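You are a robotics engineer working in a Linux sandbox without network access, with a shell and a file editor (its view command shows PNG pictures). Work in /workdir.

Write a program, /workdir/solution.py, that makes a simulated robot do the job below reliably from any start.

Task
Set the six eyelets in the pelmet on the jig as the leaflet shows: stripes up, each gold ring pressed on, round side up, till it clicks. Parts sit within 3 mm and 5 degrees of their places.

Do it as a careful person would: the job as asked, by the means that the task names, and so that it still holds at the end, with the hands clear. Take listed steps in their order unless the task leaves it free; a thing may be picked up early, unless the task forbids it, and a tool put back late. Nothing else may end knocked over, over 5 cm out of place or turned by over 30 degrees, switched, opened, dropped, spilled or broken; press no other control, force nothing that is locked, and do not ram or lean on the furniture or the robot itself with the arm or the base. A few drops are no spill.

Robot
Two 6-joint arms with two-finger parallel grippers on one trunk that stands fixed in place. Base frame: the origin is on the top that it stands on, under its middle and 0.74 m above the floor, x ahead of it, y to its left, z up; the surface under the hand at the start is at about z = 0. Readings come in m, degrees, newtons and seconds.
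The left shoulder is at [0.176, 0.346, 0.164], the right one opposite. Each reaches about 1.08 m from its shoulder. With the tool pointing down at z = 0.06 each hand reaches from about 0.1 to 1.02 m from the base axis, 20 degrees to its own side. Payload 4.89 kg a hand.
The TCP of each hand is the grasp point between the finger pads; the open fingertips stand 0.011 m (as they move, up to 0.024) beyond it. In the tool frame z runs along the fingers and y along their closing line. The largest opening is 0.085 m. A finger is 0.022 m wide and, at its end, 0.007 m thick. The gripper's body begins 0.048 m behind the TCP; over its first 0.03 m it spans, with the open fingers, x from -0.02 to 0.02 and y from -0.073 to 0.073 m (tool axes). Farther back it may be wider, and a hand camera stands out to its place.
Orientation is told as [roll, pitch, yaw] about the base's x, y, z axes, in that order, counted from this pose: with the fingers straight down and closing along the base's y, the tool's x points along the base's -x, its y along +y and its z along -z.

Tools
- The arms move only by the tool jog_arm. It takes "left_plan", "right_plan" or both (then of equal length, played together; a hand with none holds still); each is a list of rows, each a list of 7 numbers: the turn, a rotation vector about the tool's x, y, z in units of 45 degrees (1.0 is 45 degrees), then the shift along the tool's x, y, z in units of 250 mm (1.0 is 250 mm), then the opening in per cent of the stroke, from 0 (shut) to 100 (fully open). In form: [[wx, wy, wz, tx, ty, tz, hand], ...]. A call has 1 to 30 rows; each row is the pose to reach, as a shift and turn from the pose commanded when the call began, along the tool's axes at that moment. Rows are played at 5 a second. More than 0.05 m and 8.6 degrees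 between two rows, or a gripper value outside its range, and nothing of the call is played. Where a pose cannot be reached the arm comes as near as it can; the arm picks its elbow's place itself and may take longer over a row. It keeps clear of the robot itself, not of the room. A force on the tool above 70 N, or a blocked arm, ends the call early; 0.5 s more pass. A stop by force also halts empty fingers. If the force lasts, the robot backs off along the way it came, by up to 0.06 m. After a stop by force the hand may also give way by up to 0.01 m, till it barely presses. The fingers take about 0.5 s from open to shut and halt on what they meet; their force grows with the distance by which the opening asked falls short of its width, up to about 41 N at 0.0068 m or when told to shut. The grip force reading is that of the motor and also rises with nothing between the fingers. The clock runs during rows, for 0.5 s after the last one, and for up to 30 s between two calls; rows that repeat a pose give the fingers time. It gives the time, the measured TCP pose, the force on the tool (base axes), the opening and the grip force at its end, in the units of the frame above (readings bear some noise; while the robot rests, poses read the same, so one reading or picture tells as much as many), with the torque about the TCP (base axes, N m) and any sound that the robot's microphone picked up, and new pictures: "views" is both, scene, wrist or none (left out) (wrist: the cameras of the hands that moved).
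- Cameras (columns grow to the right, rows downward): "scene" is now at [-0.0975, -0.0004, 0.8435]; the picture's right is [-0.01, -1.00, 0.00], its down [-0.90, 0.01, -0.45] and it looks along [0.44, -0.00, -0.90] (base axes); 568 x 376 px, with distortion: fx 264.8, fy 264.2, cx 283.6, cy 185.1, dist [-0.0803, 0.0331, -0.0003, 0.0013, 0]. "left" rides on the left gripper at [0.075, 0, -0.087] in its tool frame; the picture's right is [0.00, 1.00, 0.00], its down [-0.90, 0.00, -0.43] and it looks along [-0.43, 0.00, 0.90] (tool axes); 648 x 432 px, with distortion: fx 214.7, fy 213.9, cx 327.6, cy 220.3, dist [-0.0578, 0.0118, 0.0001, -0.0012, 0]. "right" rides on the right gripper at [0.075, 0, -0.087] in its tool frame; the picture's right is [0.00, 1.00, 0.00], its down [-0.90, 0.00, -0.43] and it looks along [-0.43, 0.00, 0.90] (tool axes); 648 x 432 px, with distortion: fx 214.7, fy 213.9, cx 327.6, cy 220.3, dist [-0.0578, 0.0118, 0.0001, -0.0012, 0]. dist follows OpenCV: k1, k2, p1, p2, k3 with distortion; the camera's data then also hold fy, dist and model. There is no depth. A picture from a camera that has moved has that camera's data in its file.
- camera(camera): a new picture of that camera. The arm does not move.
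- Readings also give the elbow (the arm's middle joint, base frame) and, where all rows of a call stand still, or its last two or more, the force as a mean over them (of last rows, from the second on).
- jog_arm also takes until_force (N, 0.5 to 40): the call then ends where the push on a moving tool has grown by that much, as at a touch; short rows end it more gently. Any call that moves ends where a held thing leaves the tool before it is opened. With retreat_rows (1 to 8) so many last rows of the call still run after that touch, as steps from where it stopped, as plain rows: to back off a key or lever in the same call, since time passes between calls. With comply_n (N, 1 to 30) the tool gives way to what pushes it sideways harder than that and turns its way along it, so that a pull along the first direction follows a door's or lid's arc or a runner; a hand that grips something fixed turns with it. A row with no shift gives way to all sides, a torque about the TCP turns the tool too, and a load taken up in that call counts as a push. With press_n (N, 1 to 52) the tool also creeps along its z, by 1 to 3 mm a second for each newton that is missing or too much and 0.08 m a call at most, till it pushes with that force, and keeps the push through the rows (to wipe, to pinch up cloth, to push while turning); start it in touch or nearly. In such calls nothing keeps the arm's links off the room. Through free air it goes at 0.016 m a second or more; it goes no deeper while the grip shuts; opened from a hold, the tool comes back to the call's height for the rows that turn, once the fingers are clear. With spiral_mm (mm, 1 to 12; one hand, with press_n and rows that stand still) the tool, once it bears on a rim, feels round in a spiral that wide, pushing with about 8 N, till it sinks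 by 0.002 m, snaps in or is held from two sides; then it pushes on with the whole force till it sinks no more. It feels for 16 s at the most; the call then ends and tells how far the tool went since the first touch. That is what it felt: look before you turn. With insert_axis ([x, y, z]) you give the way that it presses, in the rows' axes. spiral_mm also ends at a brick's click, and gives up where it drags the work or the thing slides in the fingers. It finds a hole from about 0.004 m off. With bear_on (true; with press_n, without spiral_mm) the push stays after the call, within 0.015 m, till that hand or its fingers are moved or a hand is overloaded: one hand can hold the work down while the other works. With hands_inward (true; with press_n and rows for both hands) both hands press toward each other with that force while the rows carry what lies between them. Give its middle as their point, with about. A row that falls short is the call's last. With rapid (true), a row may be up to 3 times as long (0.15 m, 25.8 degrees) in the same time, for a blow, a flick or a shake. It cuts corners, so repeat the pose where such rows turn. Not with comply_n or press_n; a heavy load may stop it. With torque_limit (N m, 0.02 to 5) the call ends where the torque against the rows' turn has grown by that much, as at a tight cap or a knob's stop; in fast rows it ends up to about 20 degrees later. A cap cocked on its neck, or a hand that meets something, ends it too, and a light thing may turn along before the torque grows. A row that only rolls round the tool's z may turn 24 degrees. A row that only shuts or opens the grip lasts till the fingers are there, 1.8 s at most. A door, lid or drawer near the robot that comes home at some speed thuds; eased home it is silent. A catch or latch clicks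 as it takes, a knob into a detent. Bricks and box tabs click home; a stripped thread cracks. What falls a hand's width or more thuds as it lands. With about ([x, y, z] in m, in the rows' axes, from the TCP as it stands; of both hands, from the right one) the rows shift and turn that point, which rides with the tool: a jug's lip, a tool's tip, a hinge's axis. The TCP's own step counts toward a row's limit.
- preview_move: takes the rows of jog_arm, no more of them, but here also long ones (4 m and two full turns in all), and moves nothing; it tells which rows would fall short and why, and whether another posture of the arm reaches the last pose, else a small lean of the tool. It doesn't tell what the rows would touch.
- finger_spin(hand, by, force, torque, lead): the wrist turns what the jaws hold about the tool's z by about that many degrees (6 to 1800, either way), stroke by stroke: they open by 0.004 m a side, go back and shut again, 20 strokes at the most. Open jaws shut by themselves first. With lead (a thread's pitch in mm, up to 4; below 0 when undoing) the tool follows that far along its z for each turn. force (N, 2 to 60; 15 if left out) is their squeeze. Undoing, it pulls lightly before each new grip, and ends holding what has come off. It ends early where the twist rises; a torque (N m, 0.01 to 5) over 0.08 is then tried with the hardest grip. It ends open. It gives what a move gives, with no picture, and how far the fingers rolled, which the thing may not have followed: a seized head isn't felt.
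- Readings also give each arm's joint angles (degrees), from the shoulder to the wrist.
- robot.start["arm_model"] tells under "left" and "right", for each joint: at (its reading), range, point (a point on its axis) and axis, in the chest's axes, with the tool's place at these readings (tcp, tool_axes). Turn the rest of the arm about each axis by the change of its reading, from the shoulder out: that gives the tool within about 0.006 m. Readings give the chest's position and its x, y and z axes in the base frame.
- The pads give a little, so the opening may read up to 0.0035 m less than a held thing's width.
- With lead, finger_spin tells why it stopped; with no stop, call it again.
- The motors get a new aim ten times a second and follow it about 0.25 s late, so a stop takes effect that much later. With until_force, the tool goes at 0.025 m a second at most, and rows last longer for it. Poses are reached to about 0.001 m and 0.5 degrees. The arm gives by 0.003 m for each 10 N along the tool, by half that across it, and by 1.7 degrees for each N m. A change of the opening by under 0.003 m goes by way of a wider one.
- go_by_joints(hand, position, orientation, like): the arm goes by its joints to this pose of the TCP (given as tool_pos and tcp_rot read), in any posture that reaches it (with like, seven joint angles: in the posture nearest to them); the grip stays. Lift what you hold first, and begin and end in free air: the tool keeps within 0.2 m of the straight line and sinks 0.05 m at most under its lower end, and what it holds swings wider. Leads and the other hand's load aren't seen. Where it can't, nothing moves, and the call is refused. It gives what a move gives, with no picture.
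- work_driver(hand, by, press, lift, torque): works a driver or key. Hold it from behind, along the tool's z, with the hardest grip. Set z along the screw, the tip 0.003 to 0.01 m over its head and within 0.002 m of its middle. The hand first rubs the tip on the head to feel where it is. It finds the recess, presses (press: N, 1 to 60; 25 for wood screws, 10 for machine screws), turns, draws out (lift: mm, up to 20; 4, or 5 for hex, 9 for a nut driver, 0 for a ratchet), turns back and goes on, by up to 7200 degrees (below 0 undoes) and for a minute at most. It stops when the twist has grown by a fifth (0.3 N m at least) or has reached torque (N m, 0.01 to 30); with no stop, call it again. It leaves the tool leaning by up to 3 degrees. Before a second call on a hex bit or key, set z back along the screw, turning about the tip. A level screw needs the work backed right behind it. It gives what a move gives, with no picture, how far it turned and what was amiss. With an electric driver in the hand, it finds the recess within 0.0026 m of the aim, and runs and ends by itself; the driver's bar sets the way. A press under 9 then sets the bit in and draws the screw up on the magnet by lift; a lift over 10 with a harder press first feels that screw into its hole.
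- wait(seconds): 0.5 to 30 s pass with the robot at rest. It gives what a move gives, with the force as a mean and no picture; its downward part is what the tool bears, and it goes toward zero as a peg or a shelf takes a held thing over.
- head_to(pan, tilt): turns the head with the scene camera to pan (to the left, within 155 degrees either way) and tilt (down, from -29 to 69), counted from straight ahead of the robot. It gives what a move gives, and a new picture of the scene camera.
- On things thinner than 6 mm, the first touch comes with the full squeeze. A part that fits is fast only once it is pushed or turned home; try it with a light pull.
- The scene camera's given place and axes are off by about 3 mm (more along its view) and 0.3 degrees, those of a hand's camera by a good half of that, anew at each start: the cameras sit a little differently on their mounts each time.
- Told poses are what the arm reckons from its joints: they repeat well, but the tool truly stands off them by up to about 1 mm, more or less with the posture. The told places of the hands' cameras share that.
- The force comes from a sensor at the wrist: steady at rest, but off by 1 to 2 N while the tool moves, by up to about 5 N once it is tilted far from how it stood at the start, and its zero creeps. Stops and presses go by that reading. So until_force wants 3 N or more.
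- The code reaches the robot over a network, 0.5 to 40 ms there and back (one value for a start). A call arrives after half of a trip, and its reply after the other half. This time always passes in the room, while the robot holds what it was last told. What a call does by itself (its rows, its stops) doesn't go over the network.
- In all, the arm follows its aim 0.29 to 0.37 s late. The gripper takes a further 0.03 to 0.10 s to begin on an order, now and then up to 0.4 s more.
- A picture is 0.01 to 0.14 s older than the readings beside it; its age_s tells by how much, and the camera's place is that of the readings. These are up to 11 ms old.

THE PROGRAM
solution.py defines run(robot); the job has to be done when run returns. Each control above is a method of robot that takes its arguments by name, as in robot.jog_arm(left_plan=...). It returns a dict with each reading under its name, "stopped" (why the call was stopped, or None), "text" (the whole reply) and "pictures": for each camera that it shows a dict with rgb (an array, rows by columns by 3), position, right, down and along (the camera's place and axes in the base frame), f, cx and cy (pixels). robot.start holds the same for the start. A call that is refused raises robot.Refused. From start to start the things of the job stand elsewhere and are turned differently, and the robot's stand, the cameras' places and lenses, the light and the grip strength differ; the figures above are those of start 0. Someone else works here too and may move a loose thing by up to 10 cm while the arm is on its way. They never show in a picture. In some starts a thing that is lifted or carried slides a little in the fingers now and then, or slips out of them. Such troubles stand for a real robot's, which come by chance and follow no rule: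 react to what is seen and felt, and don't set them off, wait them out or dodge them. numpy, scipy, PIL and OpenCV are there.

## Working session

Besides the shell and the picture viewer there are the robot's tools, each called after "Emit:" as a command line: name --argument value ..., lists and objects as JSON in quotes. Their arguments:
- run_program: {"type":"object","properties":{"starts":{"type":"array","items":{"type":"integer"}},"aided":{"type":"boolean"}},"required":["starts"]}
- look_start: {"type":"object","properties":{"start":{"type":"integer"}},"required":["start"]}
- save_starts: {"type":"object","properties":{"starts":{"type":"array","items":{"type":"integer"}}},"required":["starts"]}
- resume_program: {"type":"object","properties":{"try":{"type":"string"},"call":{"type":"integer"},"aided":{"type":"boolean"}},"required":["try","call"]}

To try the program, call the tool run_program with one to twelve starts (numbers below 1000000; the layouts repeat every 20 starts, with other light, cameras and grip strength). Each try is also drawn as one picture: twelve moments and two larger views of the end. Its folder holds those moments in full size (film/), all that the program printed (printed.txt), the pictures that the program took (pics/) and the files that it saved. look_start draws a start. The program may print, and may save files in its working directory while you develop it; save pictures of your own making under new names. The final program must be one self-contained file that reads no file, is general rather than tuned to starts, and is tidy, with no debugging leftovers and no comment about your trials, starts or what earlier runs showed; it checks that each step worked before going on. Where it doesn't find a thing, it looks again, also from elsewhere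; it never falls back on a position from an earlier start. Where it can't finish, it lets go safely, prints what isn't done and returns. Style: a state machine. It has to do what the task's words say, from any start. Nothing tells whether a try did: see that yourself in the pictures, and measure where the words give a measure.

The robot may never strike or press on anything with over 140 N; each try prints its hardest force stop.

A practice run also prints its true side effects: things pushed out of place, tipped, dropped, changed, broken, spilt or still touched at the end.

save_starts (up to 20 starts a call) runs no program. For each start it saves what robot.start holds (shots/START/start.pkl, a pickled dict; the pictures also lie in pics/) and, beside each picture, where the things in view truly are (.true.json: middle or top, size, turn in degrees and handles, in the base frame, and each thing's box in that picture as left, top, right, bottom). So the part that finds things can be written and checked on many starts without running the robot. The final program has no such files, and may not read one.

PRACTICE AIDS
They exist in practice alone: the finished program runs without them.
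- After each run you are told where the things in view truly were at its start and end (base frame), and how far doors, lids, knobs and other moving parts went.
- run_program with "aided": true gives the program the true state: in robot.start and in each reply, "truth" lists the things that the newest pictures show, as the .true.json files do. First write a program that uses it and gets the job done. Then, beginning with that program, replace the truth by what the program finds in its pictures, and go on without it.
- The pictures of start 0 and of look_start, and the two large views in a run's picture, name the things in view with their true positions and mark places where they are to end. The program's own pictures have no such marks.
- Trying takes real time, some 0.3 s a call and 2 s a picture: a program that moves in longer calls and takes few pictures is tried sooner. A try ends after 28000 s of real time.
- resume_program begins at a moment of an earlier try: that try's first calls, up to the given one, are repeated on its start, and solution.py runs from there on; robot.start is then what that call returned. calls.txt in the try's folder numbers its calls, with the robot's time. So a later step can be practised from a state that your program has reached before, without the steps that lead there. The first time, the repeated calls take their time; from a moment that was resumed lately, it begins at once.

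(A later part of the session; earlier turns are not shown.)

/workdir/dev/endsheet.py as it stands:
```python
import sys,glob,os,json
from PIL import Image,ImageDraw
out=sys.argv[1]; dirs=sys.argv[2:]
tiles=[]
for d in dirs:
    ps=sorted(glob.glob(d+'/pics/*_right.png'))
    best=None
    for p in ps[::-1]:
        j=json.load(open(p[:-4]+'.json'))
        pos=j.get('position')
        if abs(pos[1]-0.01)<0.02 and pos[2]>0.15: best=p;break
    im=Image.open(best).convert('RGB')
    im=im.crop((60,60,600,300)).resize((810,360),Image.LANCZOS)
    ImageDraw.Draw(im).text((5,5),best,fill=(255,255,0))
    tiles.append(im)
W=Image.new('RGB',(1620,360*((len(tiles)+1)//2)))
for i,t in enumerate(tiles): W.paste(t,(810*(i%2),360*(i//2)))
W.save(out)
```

View /tmp/e48.png

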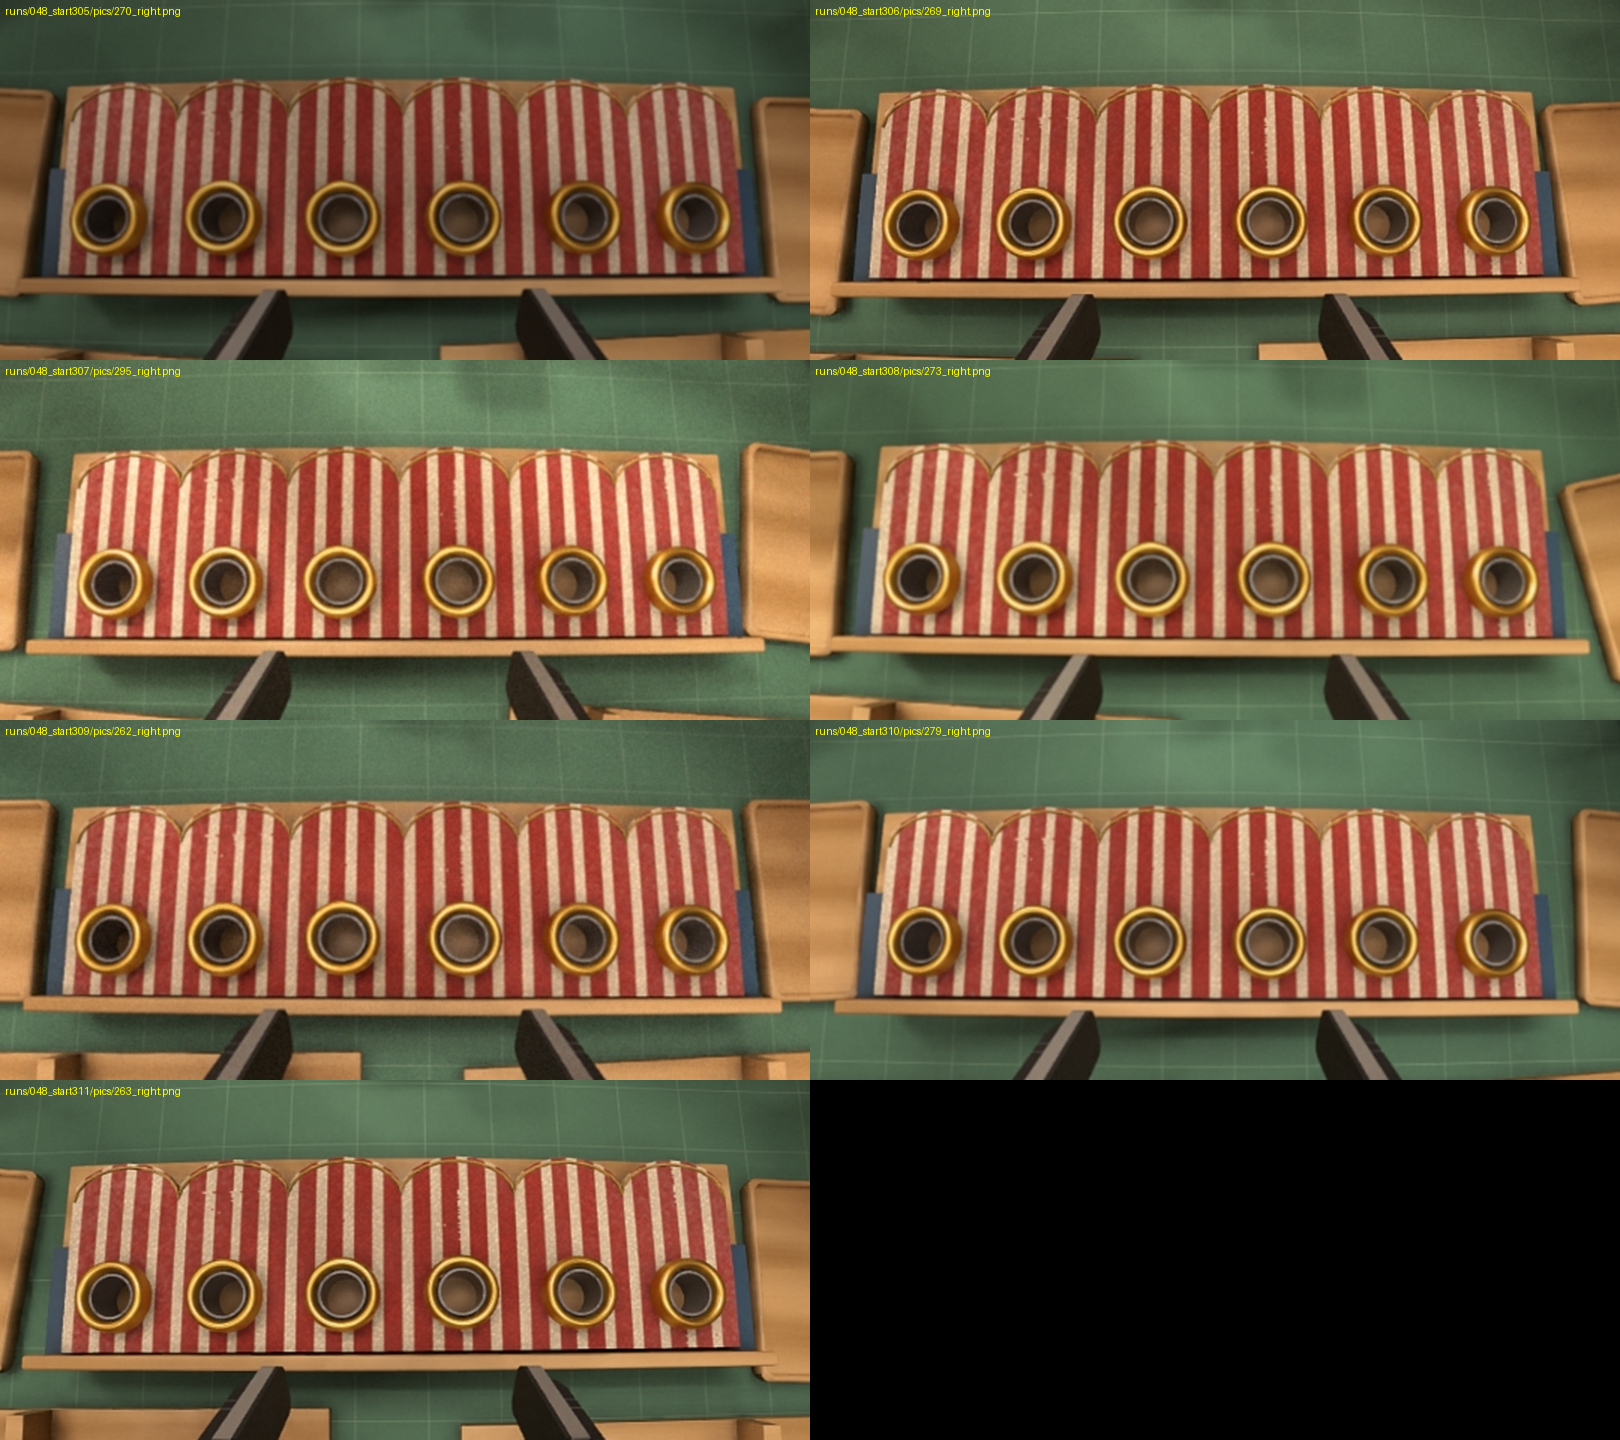

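View /workdir/runs/047_start300/film.png

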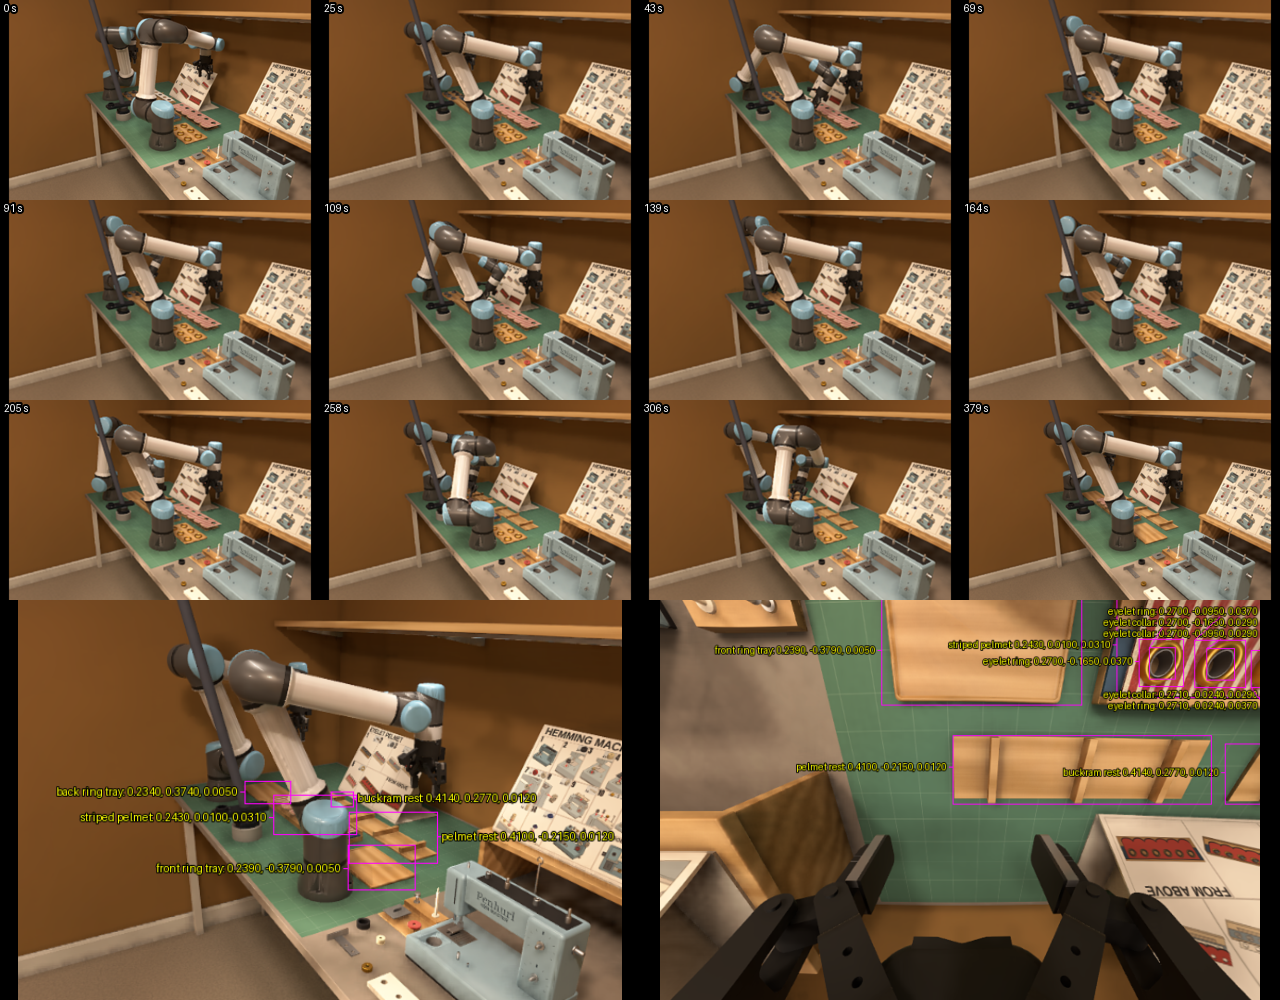

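Emit:
run_program --starts '[312,313,314,315,316,317,318,319]'

```text
start 312: the program ran to its end; ended at 372 s after 224 calls; force stops 0; side effects: none; picture: runs/049_start312/film.png
truly, at the start (base frame, m): buckram strip middle [0.405, 0.248, 0.025], turned -89.0 degrees; striped pelmet middle [0.41, -0.242, 0.026], turned -92.0 degrees; eyelet collar middle [0.206, 0.453, 0.014], turned -85.0 degrees; eyelet collar middle [0.213, 0.38, 0.014], turned -85.0 degrees; eyelet collar middle [0.22, 0.307, 0.014], turned -85.0 degrees; eyelet collar middle [0.278, 0.459, 0.014], turned -85.0 degrees; eyelet collar middle [0.284, 0.387, 0.014], turned -85.0 degrees; eyelet collar middle [0.291, 0.314, 0.014], turned -85.0 degrees; eyelet ring middle [0.202, -0.295, 0.009], turned -84.0 degrees; eyelet ring middle [0.209, -0.367, 0.009], turned -84.0 degrees; eyelet ring middle [0.216, -0.44, 0.009], turned -84.0 degrees; eyelet ring middle [0.273, -0.288, 0.009], turned -84.0 degrees; eyelet ring middle [0.28, -0.36, 0.009], turned -84.0 degrees; eyelet ring middle [0.287, -0.433, 0.009], turned -84.0 degrees; leaflet middle [0.61, 0.016, 0.133], turned -93.0 degrees; eyelet setting jig middle [0.245, 0.01, 0.019], turned -90.0 degrees
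truly, at the end (base frame, m): buckram strip middle [0.27, 0.01, 0.029], turned -90.0 degrees; striped pelmet middle [0.243, 0.01, 0.031], turned -90.0 degrees; eyelet collar middle [0.27, 0.115, 0.029], turned -128.0 degrees; eyelet collar middle [0.27, -0.025, 0.029], turned -101.0 degrees; eyelet collar middle [0.27, -0.166, 0.029], turned -78.0 degrees; eyelet collar middle [0.27, 0.186, 0.029], turned -125.0 degrees; eyelet collar middle [0.27, 0.045, 0.029], turned -106.0 degrees; eyelet collar middle [0.27, -0.095, 0.029], turned -90.0 degrees; eyelet ring middle [0.27, 0.115, 0.037], turned -95.0 degrees; eyelet ring middle [0.27, -0.025, 0.037], turned -74.0 degrees; eyelet ring middle [0.27, -0.166, 0.037], turned -48.0 degrees; eyelet ring middle [0.27, 0.186, 0.037], turned -86.0 degrees; eyelet ring middle [0.27, -0.095, 0.037], turned -51.0 degrees; buckram rest middle [0.405, 0.248, 0.012], turned -89.0 degrees; back ring tray middle [0.249, 0.383, 0.005], turned -85.0 degrees; pelmet rest middle [0.41, -0.242, 0.012], turned -92.0 degrees

start 313: the program ran to its end; ended at 379 s after 235 calls; force stops 0; side effects: none; picture: runs/049_start313/film.png
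truly, at the start (base frame, m): buckram strip middle [0.402, 0.284, 0.025], turned -93.0 degrees; striped pelmet middle [0.396, -0.222, 0.026], turned -89.0 degrees; eyelet collar middle [0.199, 0.466, 0.014], turned -86.0 degrees; eyelet collar middle [0.204, 0.394, 0.014], turned -86.0 degrees; eyelet collar middle [0.208, 0.321, 0.014], turned -86.0 degrees; eyelet collar middle [0.271, 0.471, 0.014], turned -86.0 degrees; eyelet collar middle [0.276, 0.398, 0.014], turned -86.0 degrees; eyelet collar middle [0.28, 0.325, 0.014], turned -86.0 degrees; eyelet ring middle [0.212, -0.287, 0.009], turned -92.0 degrees; eyelet ring middle [0.209, -0.36, 0.009], turned -92.0 degrees; eyelet ring middle [0.206, -0.433, 0.009], turned -92.0 degrees; eyelet ring middle [0.284, -0.29, 0.009], turned -92.0 degrees; eyelet ring middle [0.281, -0.363, 0.009], turned -92.0 degrees; eyelet ring middle [0.278, -0.436, 0.009], turned -92.0 degrees; leaflet middle [0.593, -0.059, 0.133], turned -87.0 degrees; buckram rest middle [0.402, 0.284, 0.012], turned -93.0 degrees
truly, at the end (base frame, m): buckram strip middle [0.27, 0.01, 0.029], turned -90.0 degrees; striped pelmet middle [0.243, 0.01, 0.031], turned -90.0 degrees; eyelet collar middle [0.27, 0.185, 0.029], turned -108.0 degrees; eyelet collar middle [0.271, 0.045, 0.029], turned -106.0 degrees; eyelet collar middle [0.27, -0.165, 0.029], turned -82.0 degrees; eyelet collar middle [0.27, 0.114, 0.029], turned -131.0 degrees; eyelet collar middle [0.27, -0.026, 0.029], turned -110.0 degrees; eyelet collar middle [0.27, -0.095, 0.029], turned -93.0 degrees; eyelet ring middle [0.27, 0.114, 0.037], turned -102.0 degrees; eyelet ring middle [0.27, -0.026, 0.037], turned -85.0 degrees; eyelet ring middle [0.27, -0.165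, 0.037], turned -56.0 degrees; eyelet ring middle [0.27, 0.185, 0.037], turned -93.0 degrees; eyelet ring middle [0.271, 0.045, 0.037], turned -78.0 degrees; eyelet ring middle [0.27, -0.095, 0.037], turned -58.0 degrees; buckram rest middle [0.402, 0.284, 0.012], turned -93.0 degrees; front ring tray middle [0.245, -0.362, 0.005], turned -92.0 degrees
collar 6: it is no longer where it was seen

start 314: the program ran to its end; ended at 444 s after 285 calls; force stops 0; side effects: none; picture: runs/049_start314/film.png
truly, at the start (base frame, m): buckram strip middle [0.41, 0.235, 0.025], turned -90.0 degrees; striped pelmet middle [0.414, -0.306, 0.026], turned -85.0 degrees; eyelet collar middle [0.23, 0.472, 0.014], turned -96.0 degrees; eyelet collar middle [0.222, 0.399, 0.014], turned -96.0 degrees; eyelet collar middle [0.215, 0.327, 0.014], turned -96.0 degrees; eyelet collar middle [0.301, 0.465, 0.014], turned -96.0 degrees; eyelet collar middle [0.294, 0.392, 0.014], turned -96.0 degrees; eyelet collar middle [0.287, 0.32, 0.014], turned -96.0 degrees; eyelet ring middle [0.217, -0.297, 0.009], turned -98.0 degrees; eyelet ring middle [0.206, -0.369, 0.009], turned -98.0 degrees; eyelet ring middle [0.196, -0.442, 0.009], turned -98.0 degrees; eyelet ring middle [0.288, -0.308, 0.009], turned -98.0 degrees; eyelet ring middle [0.278, -0.38, 0.009], turned -98.0 degrees; eyelet ring middle [0.267, -0.452, 0.009], turned -98.0 degrees; leaflet middle [0.617, -0.036, 0.133], turned -90.0 degrees; pelmet rest middle [0.415, -0.306, 0.012], turned -85.0 degrees
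truly, at the end (base frame, m): buckram strip middle [0.271, 0.01, 0.029], turned -90.0 degrees; striped pelmet middle [0.243, 0.01, 0.031], turned -90.0 degrees; eyelet collar middle [0.27, 0.185, 0.029], turned -122.0 degrees; eyelet collar middle [0.269, 0.044, 0.029], turned -105.0 degrees; eyelet collar middle [0.27, -0.095, 0.029], turned -95.0 degrees; eyelet collar middle [0.271, 0.115, 0.029], turned -136.0 degrees; eyelet collar middle [0.27, -0.024, 0.029], turned -119.0 degrees; eyelet collar middle [0.27, -0.165, 0.029], turned -103.0 degrees; eyelet ring middle [0.27, 0.185, 0.037], turned -106.0 degrees; eyelet ring middle [0.269, 0.044, 0.037], turned -88.0 degrees; eyelet ring middle [0.27, -0.095, 0.037], turned -60.0 degrees; eyelet ring middle [0.271, 0.115, 0.037], turned -95.0 degrees; eyelet ring middle [0.27, -0.024, 0.037], turned -79.0 degrees; eyelet ring middle [0.27, -0.165, 0.037], turned -60.0 degrees; pelmet rest middle [0.415, -0.306, 0.012], turned -85.0 degrees; back ring tray middle [0.258, 0.396, 0.005], turned -96.0 degrees
collar 6: the left hand was stopped: stopped in row 3 (left hand): the held thing left the tool; the commanded pose is now the measured one

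start 315: the program ran to its end; ended at 415 s after 263 calls; force stops 0; side effects: none; picture: runs/049_start315/film.png
truly, at the start (base frame, m): buckram strip middle [0.392, 0.256, 0.025], turned -90.0 degrees; striped pelmet middle [0.402, -0.27, 0.026], turned -90.0 degrees; eyelet collar middle [0.195, 0.45, 0.014], turned -85.0 degrees; eyelet collar middle [0.201, 0.377, 0.014], turned -85.0 degrees; eyelet collar middle [0.207, 0.305, 0.014], turned -85.0 degrees; eyelet collar middle [0.267, 0.456, 0.014], turned -85.0 degrees; eyelet collar middle [0.273, 0.383, 0.014], turned -85.0 degrees; eyelet collar middle [0.279, 0.31, 0.014], turned -85.0 degrees; eyelet ring middle [0.212, -0.282, 0.009], turned -91.0 degrees; eyelet ring middle [0.211, -0.355, 0.009], turned -91.0 degrees; eyelet ring middle [0.21, -0.428, 0.009], turned -91.0 degrees; eyelet ring middle [0.284, -0.283, 0.009], turned -91.0 degrees; eyelet ring middle [0.283, -0.356, 0.009], turned -91.0 degrees; eyelet ring middle [0.282, -0.429, 0.009], turned -91.0 degrees; buckram rest middle [0.392, 0.256, 0.012], turned -90.0 degrees; leaflet middle [0.597, 0.054, 0.133], turned -94.0 degrees
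truly, at the end (base frame, m): buckram strip middle [0.271, 0.011, 0.029], turned -90.0 degrees; striped pelmet middle [0.243, 0.01, 0.031], turned -90.0 degrees; eyelet collar middle [0.271, 0.185, 0.029], turned -129.0 degrees; eyelet collar middle [0.27, -0.025, 0.029], turned -101.0 degrees; eyelet collar middle [0.271, -0.165, 0.029], turned -75.0 degrees; eyelet collar middle [0.27, 0.115, 0.029], turned -125.0 degrees; eyelet collar middle [0.27, 0.046, 0.029], turned -104.0 degrees; eyelet collar middle [0.271, -0.095, 0.029], turned -88.0 degrees; eyelet ring middle [0.27, 0.115, 0.037], turned -101.0 degrees; eyelet ring middle [0.27, -0.025, 0.037], turned -83.0 degrees; eyelet ring middle [0.271, -0.165, 0.037], turned -59.0 degrees; eyelet ring middle [0.271, 0.185, 0.037], turned -92.0 degrees; eyelet ring middle [0.27, 0.046, 0.037], turned -77.0 degrees; eyelet ring middle [0.271, -0.095, 0.037], turned -57.0 degrees; pelmet rest middle [0.403, -0.27, 0.012], turned -90.0 degrees; buckram rest middle [0.392, 0.256, 0.012], turned -90.0 degrees
pelmet: the right hand was stopped: stopped in row 8 (right hand): the held thing left the tool; the commanded pose is now the measured one
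pelmet: something is in the way of the fingers

start 316: the program ran to its end; ended at 400 s after 248 calls; force stops 0; side effects: none; picture: runs/049_start316/film.png
truly, at the start (base frame, m): buckram strip middle [0.401, 0.263, 0.025], turned -91.0 degrees; striped pelmet middle [0.415, -0.221, 0.026], turned -89.0 degrees; eyelet collar middle [0.214, 0.456, 0.014], turned -90.0 degrees; eyelet collar middle [0.214, 0.383, 0.014], turned -90.0 degrees; eyelet collar middle [0.214, 0.31, 0.014], turned -90.0 degrees; eyelet collar middle [0.286, 0.456, 0.014], turned -90.0 degrees; eyelet collar middle [0.286, 0.383, 0.014], turned -90.0 degrees; eyelet collar middle [0.286, 0.31, 0.014], turned -90.0 degrees; eyelet ring middle [0.217, -0.285, 0.009], turned -93.0 degrees; eyelet ring middle [0.214, -0.358, 0.009], turned -93.0 degrees; eyelet ring middle [0.211, -0.431, 0.009], turned -93.0 degrees; eyelet ring middle [0.289, -0.288, 0.009], turned -93.0 degrees; eyelet ring middle [0.286, -0.361, 0.009], turned -93.0 degrees; eyelet ring middle [0.283, -0.434, 0.009], turned -93.0 degrees; leaflet middle [0.606, 0.039, 0.133], turned -88.0 degrees; pelmet rest middle [0.415, -0.221, 0.012], turned -89.0 degrees
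truly, at the end (base frame, m): buckram strip middle [0.27, 0.01, 0.029], turned -90.0 degrees; striped pelmet middle [0.242, 0.01, 0.031], turned -90.0 degrees; eyelet collar middle [0.27, 0.185, 0.029], turned -93.0 degrees; eyelet collar middle [0.27, 0.045, 0.029], turned -106.0 degrees; eyelet collar middle [0.27, -0.095, 0.029], turned -83.0 degrees; eyelet collar middle [0.27, 0.116, 0.029], turned -130.0 degrees; eyelet collar middle [0.27, -0.025, 0.029], turned -109.0 degrees; eyelet collar middle [0.27, -0.165, 0.029], turned -94.0 degrees; eyelet ring middle [0.27, 0.185, 0.037], turned -102.0 degrees; eyelet ring middle [0.27, -0.025, 0.037], turned -84.0 degrees; eyelet ring middle [0.27, -0.165, 0.037], turned -57.0 degrees; eyelet ring middle [0.27, 0.116, 0.037], turned -93.0 degrees; eyelet ring middle [0.27, 0.045, 0.037], turned -78.0 degrees; eyelet ring middle [0.27, -0.095, 0.037], turned -55.0 degrees; buckram rest middle [0.401, 0.263, 0.012], turned -91.0 degrees; back ring tray middle [0.25, 0.383, 0.005], turned -90.0 degrees
collar 6: it is no longer where it was seen
strip: the left hand was stopped: stopped in row 5 (left hand): the held thing left the tool; the commanded pose is now the measured one

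start 317: the program ran to its end; ended at 370 s after 225 calls; force stops 0; side effects: none; picture: runs/049_start317/film.png
truly, at the start (base frame, m): buckram strip middle [0.424, 0.262, 0.025], turned -93.0 degrees; striped pelmet middle [0.412, -0.247, 0.026], turned -89.0 degrees; eyelet collar middle [0.223, 0.465, 0.014], turned -89.0 degrees; eyelet collar middle [0.225, 0.392, 0.014], turned -89.0 degrees; eyelet collar middle [0.227, 0.319, 0.014], turned -89.0 degrees; eyelet collar middle [0.295, 0.466, 0.014], turned -89.0 degrees; eyelet collar middle [0.297, 0.393, 0.014], turned -89.0 degrees; eyelet collar middle [0.299, 0.32, 0.014], turned -89.0 degrees; eyelet ring middle [0.209, -0.281, 0.009], turned -88.0 degrees; eyelet ring middle [0.211, -0.354, 0.009], turned -88.0 degrees; eyelet ring middle [0.214, -0.427, 0.009], turned -88.0 degrees; eyelet ring middle [0.283, -0.352, 0.009], turned -88.0 degrees; eyelet ring middle [0.285, -0.425, 0.009], turned -88.0 degrees; leaflet middle [0.606, 0.054, 0.133], turned -90.0 degrees; pelmet rest middle [0.413, -0.247, 0.012], turned -89.0 degrees; buckram rest middle [0.424, 0.262, 0.012], turned -93.0 degrees
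truly, at the end (base frame, m): buckram strip middle [0.271, 0.011, 0.029], turned -90.0 degrees; striped pelmet middle [0.243, 0.01, 0.031], turned -90.0 degrees; eyelet collar middle [0.271, 0.186, 0.029], turned -135.0 degrees; eyelet collar middle [0.27, 0.045, 0.029], turned -108.0 degrees; eyelet collar middle [0.271, -0.165, 0.029], turned -87.0 degrees; eyelet collar middle [0.27, 0.115, 0.029], turned -130.0 degrees; eyelet collar middle [0.271, -0.025, 0.029], turned -111.0 degrees; eyelet collar middle [0.271, -0.095, 0.029], turned -97.0 degrees; eyelet ring middle [0.27, 0.115, 0.037], turned -98.0 degrees; eyelet ring middle [0.271, -0.025, 0.037], turned -81.0 degrees; eyelet ring middle [0.271, -0.165, 0.037], turned -55.0 degrees; eyelet ring middle [0.271, 0.186, 0.037], turned -91.0 degrees; eyelet ring middle [0.27, 0.045, 0.037], turned -76.0 degrees; eyelet ring middle [0.271, -0.095, 0.037], turned -56.0 degrees; buckram rest middle [0.424, 0.262, 0.012], turned -93.0 degrees; back ring tray middle [0.261, 0.393, 0.005], turned -89.0 degrees

start 318: the program ran to its end; ended at 407 s after 240 calls; force stops 0; side effects: none; picture: runs/049_start318/film.png
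truly, at the start (base frame, m): buckram strip middle [0.419, 0.289, 0.025], turned -85.0 degrees; striped pelmet middle [0.42, -0.235, 0.026], turned -91.0 degrees; eyelet collar middle [0.207, 0.375, 0.014], turned -89.0 degrees; eyelet collar middle [0.277, 0.449, 0.014], turned -89.0 degrees; eyelet collar middle [0.279, 0.376, 0.014], turned -89.0 degrees; eyelet collar middle [0.28, 0.303, 0.014], turned -89.0 degrees; eyelet ring middle [0.211, -0.288, 0.009], turned -87.0 degrees; eyelet ring middle [0.215, -0.361, 0.009], turned -87.0 degrees; eyelet ring middle [0.219, -0.434, 0.009], turned -87.0 degrees; eyelet ring middle [0.282, -0.284, 0.009], turned -87.0 degrees; eyelet ring middle [0.287, -0.357, 0.009], turned -87.0 degrees; eyelet ring middle [0.291, -0.43, 0.009], turned -87.0 degrees; leaflet middle [0.613, 0.032, 0.133], turned -89.0 degrees; pelmet rest middle [0.42, -0.235, 0.012], turned -91.0 degrees; buckram rest middle [0.419, 0.289, 0.012], turned -85.0 degrees; back ring tray middle [0.243, 0.375, 0.005], turned -89.0 degrees
truly, at the end (base frame, m): buckram strip middle [0.27, 0.011, 0.029], turned -90.0 degrees; striped pelmet middle [0.243, 0.011, 0.031], turned -90.0 degrees; eyelet collar middle [0.27, 0.186, 0.029], turned -131.0 degrees; eyelet collar middle [0.27, 0.045, 0.029], turned -102.0 degrees; eyelet collar middle [0.271, -0.095, 0.029], turned -78.0 degrees; eyelet collar middle [0.27, 0.115, 0.029], turned -127.0 degrees; eyelet collar middle [0.27, -0.025, 0.029], turned -107.0 degrees; eyelet collar middle [0.271, -0.165, 0.029], turned -90.0 degrees; eyelet ring middle [0.27, 0.115, 0.037], turned -97.0 degrees; eyelet ring middle [0.27, -0.025, 0.037], turned -77.0 degrees; eyelet ring middle [0.271, -0.165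, 0.037], turned -52.0 degrees; eyelet ring middle [0.27, 0.186, 0.037], turned -88.0 degrees; eyelet ring middle [0.27, 0.045, 0.037], turned -72.0 degrees; eyelet ring middle [0.271, -0.095, 0.037], turned -54.0 degrees; buckram rest middle [0.419, 0.289, 0.012], turned -85.0 degrees; front ring tray middle [0.251, -0.359, 0.005], turned -87.0 degrees

start 319: the program ran to its end; ended at 382 s after 232 calls; force stops 0; side effects: none; picture: runs/049_start319/film.png
truly, at the start (base frame, m): buckram strip middle [0.403, 0.284, 0.025], turned -88.0 degrees; striped pelmet middle [0.408, -0.242, 0.026], turned -89.0 degrees; eyelet collar middle [0.214, 0.456, 0.014], turned -90.0 degrees; eyelet collar middle [0.214, 0.383, 0.014], turned -90.0 degrees; eyelet collar middle [0.214, 0.31, 0.014], turned -90.0 degrees; eyelet collar middle [0.286, 0.456, 0.014], turned -90.0 degrees; eyelet collar middle [0.286, 0.383, 0.014], turned -90.0 degrees; eyelet collar middle [0.286, 0.31, 0.014], turned -90.0 degrees; eyelet ring middle [0.202, -0.301, 0.009], turned -86.0 degrees; eyelet ring middle [0.207, -0.374, 0.009], turned -86.0 degrees; eyelet ring middle [0.211, -0.447, 0.009], turned -86.0 degrees; eyelet ring middle [0.274, -0.297, 0.009], turned -86.0 degrees; eyelet ring middle [0.278, -0.369, 0.009], turned -86.0 degrees; eyelet ring middle [0.283, -0.442, 0.009], turned -86.0 degrees; leaflet middle [0.616, 0.05, 0.133], turned -91.0 degrees; pelmet rest middle [0.409, -0.242, 0.012], turned -89.0 degrees
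truly, at the end (base frame, m): buckram strip middle [0.271, 0.01, 0.029], turned -90.0 degrees; striped pelmet middle [0.243, 0.01, 0.031], turned -90.0 degrees; eyelet collar middle [0.27, 0.184, 0.029], turned -133.0 degrees; eyelet collar middle [0.27, 0.045, 0.029], turned -105.0 degrees; eyelet collar middle [0.27, -0.095, 0.029], turned -83.0 degrees; eyelet collar middle [0.27, 0.115, 0.029], turned -131.0 degrees; eyelet collar middle [0.27, -0.025, 0.029], turned -110.0 degrees; eyelet collar middle [0.27, -0.165, 0.029], turned -93.0 degrees; eyelet ring middle [0.27, 0.115, 0.037], turned -97.0 degrees; eyelet ring middle [0.27, -0.025, 0.037], turned -74.0 degrees; eyelet ring middle [0.27, -0.165, 0.037], turned -47.0 degrees; eyelet ring middle [0.27, 0.184, 0.037], turned -86.0 degrees; eyelet ring middle [0.27, 0.045, 0.037], turned -69.0 degrees; eyelet ring middle [0.27, -0.095, 0.037], turned -52.0 degrees; buckram rest middle [0.403, 0.284, 0.012], turned -88.0 degrees; back ring tray middle [0.25, 0.383, 0.005], turned -90.0 degrees
```

```bash
cd /workdir; python dev/endsheet.py /tmp/e49.png runs/049_start*; cat dev/picsheet.py; for s in 314 315 316; do ls runs/049_start$s/pics/*.png | xargs -n1 basename | tr '\n' ' '; echo; echo; done
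```

```text
import sys,glob,json
from PIL import Image,ImageDraw
d,lo,hi,out=sys.argv[1],int(sys.argv[2]),int(sys.argv[3]),sys.argv[4]
ps=[p for p in sorted(glob.glob(d+'/pics/*.png')) if lo<=int(p.split('/')[-1][:3])<=hi]
n=4
W=Image.new('RGB',(432*n,288*((len(ps)+n-1)//n)))
for i,p in enumerate(ps):
    im=Image.open(p).convert('RGB').resize((432,288),Image.LANCZOS)
    j=json.load(open(p[:-4]+'.json'))
    ImageDraw.Draw(im).text((5,5),p.split('/')[-1]+' '+str([round(v,3) for v in j.get('position',[])]),fill=(255,255,0))
    W.paste(im,(432*(i%n),288*(i//n)))
W.save(out); print(len(ps))
000_left.png 000_right.png 000_scene.png 006_right.png 007_right.png 009_right.png 010_right.png 012_right.png 015_left.png 016_left.png 018_left.png 019_left.png 021_left.png 022_left.png 024_left.png 026_left.png 030_left.png 039_left.png 040_left.png 041_left.png 044_left.png 048_left.png 056_left.png 058_left.png 059_left.png 061_left.png 065_left.png 074_left.png 075_left.png 076_left.png 079_left.png 083_left.png 089_left.png 094_left.png 102_left.png 103_left.png 105_left.png 107_left.png 111_left.png 119_left.png 120_left.png 121_left.png 122_left.png 124_left.png 126_left.png 130_left.png 135_left.png 143_left.png 144_left.png 145_left.png 148_left.png 151_left.png 156_left.png 162_left.png 169_left.png 171_left.png 172_left.png 174_left.png 177_left.png 182_left.png 183_left.png 184_left.png 185_left.png 186_left.png 188_left.png 194_left.png 199_left.png 203_left.png 205_right.png 207_right.png 208_right.png 214_right.png 219_right.png 223_right.png 227_right.png 228_right.png 229_right.png 231_right.png 232_right.png 234_right.png 237_right.png 245_right.png 246_right.png 247_right.png 248_right.png 249_right.png 252_right.png 255_right.png 262_right.png 263_right.png 265_right.png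 267_right.png 270_right.png 278_right.png 279_right.png 280_right.png 282_right.png 285_right.png 293_right.png 294_right.png 295_right.png 297_right.png 300_right.png 308_right.png 309_right.png 310_right.png 312_right.png 315_right.png 322_right.png 323_right.png 

000_left.png 000_right.png 000_scene.png 006_right.png 007_right.png 009_right.png 010_right.png 012_right.png 015_left.png 016_left.png 018_left.png 019_left.png 021_left.png 022_left.png 024_left.png 026_left.png 030_left.png 039_left.png 040_left.png 041_left.png 044_left.png 048_left.png 056_left.png 058_left.png 059_left.png 061_left.png 065_left.png 074_left.png 075_left.png 076_left.png 079_left.png 082_left.png 090_left.png 092_left.png 093_left.png 095_left.png 099_left.png 107_left.png 108_left.png 109_left.png 110_left.png 112_left.png 114_left.png 118_left.png 126_left.png 127_left.png 128_left.png 129_left.png 130_left.png 137_left.png 142_left.png 146_left.png 150_left.png 158_left.png 160_right.png 162_right.png 163_right.png 170_right.png 174_right.png 175_right.png 176_right.png 187_right.png 188_right.png 190_right.png 196_right.png 201_right.png 205_right.png 206_right.png 207_right.png 209_right.png 213_right.png 220_right.png 222_right.png 223_right.png 225_right.png 228_right.png 236_right.png 237_right.png 238_right.png 240_right.png 244_right.png 251_right.png 252_right.png 253_right.png 255_right.png 259_right.png 266_right.png 267_right.png 268_right.png 270_right.png 274_right.png 281_right.png 282_right.png 283_right.png 285_right.png 287_right.png 291_right.png 298_right.png 299_right.png 

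000_left.png 000_right.png 000_scene.png 006_right.png 007_right.png 009_right.png 010_right.png 012_right.png 015_left.png 016_left.png 018_left.png 019_left.png 021_left.png 022_left.png 024_left.png 026_left.png 030_left.png 039_left.png 040_left.png 041_left.png 044_left.png 048_left.png 057_left.png 058_left.png 059_left.png 062_left.png 066_left.png 074_left.png 076_left.png 077_left.png 079_left.png 083_left.png 091_left.png 093_left.png 094_left.png 096_left.png 100_left.png 108_left.png 109_left.png 111_left.png 113_left.png 117_left.png 119_left.png 121_left.png 125_left.png 132_left.png 134_left.png 135_left.png 136_left.png 137_left.png 144_left.png 148_left.png 150_left.png 151_left.png 158_left.png 162_left.png 166_left.png 171_left.png 173_right.png 174_right.png 176_right.png 182_right.png 187_right.png 191_right.png 192_right.png 193_right.png 196_right.png 199_right.png 207_right.png 208_right.png 209_right.png 211_right.png 214_right.png 222_right.png 223_right.png 224_right.png 226_right.png 230_right.png 237_right.png 238_right.png 239_right.png 242_right.png 245_right.png 252_right.png 253_right.png 255_right.png 257_right.png 260_right.png 267_right.png 269_right.png 270_right.png 272_right.png 275_right.png 282_right.png 284_right.png 285_right.png 
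```

View /tmp/e49.png

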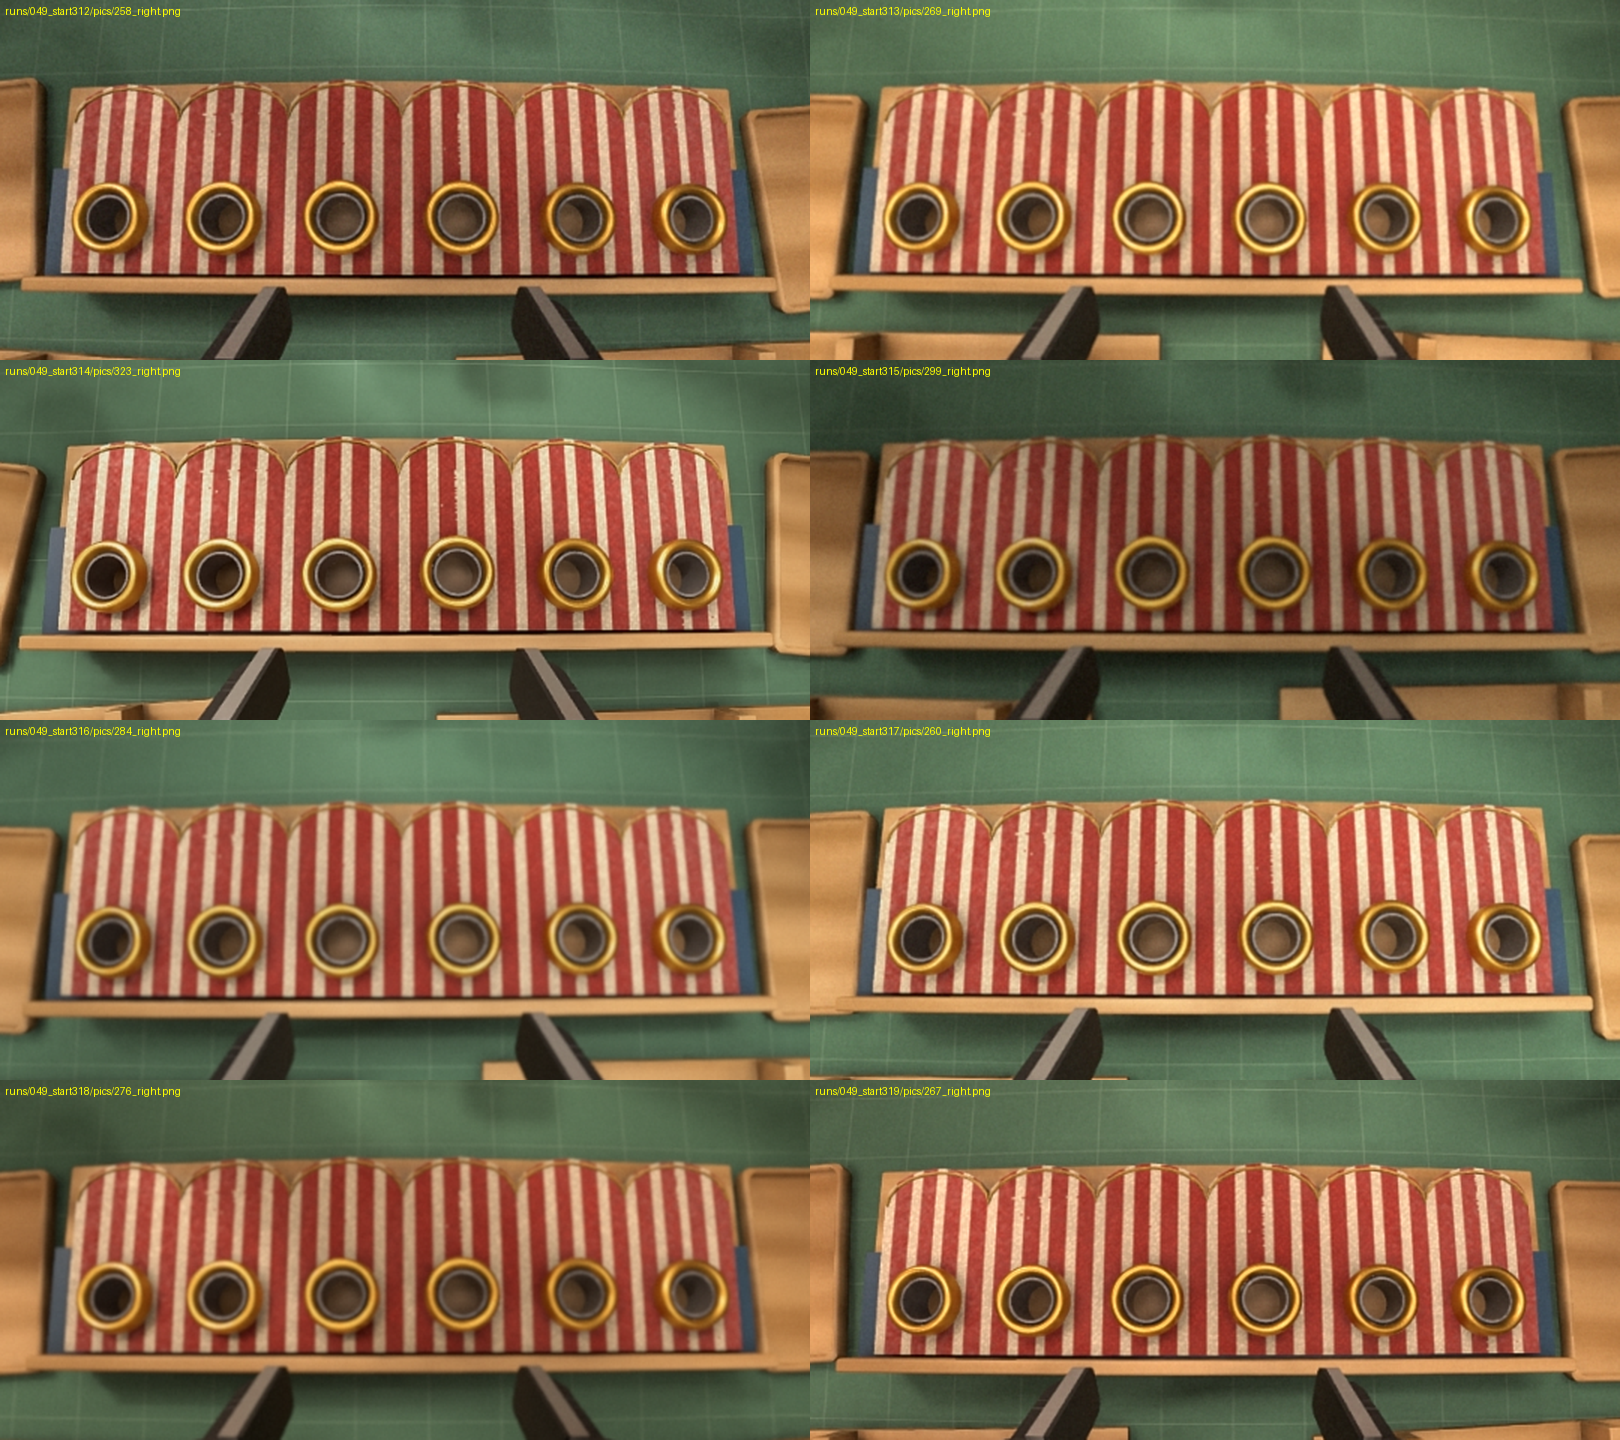

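```bash
cd /workdir; python dev/picsheet.py runs/049_start314 119 180 /tmp/p314.png; python dev/picsheet.py runs/049_start315 158 206 /tmp/p315.png
```

```text
20
15
```

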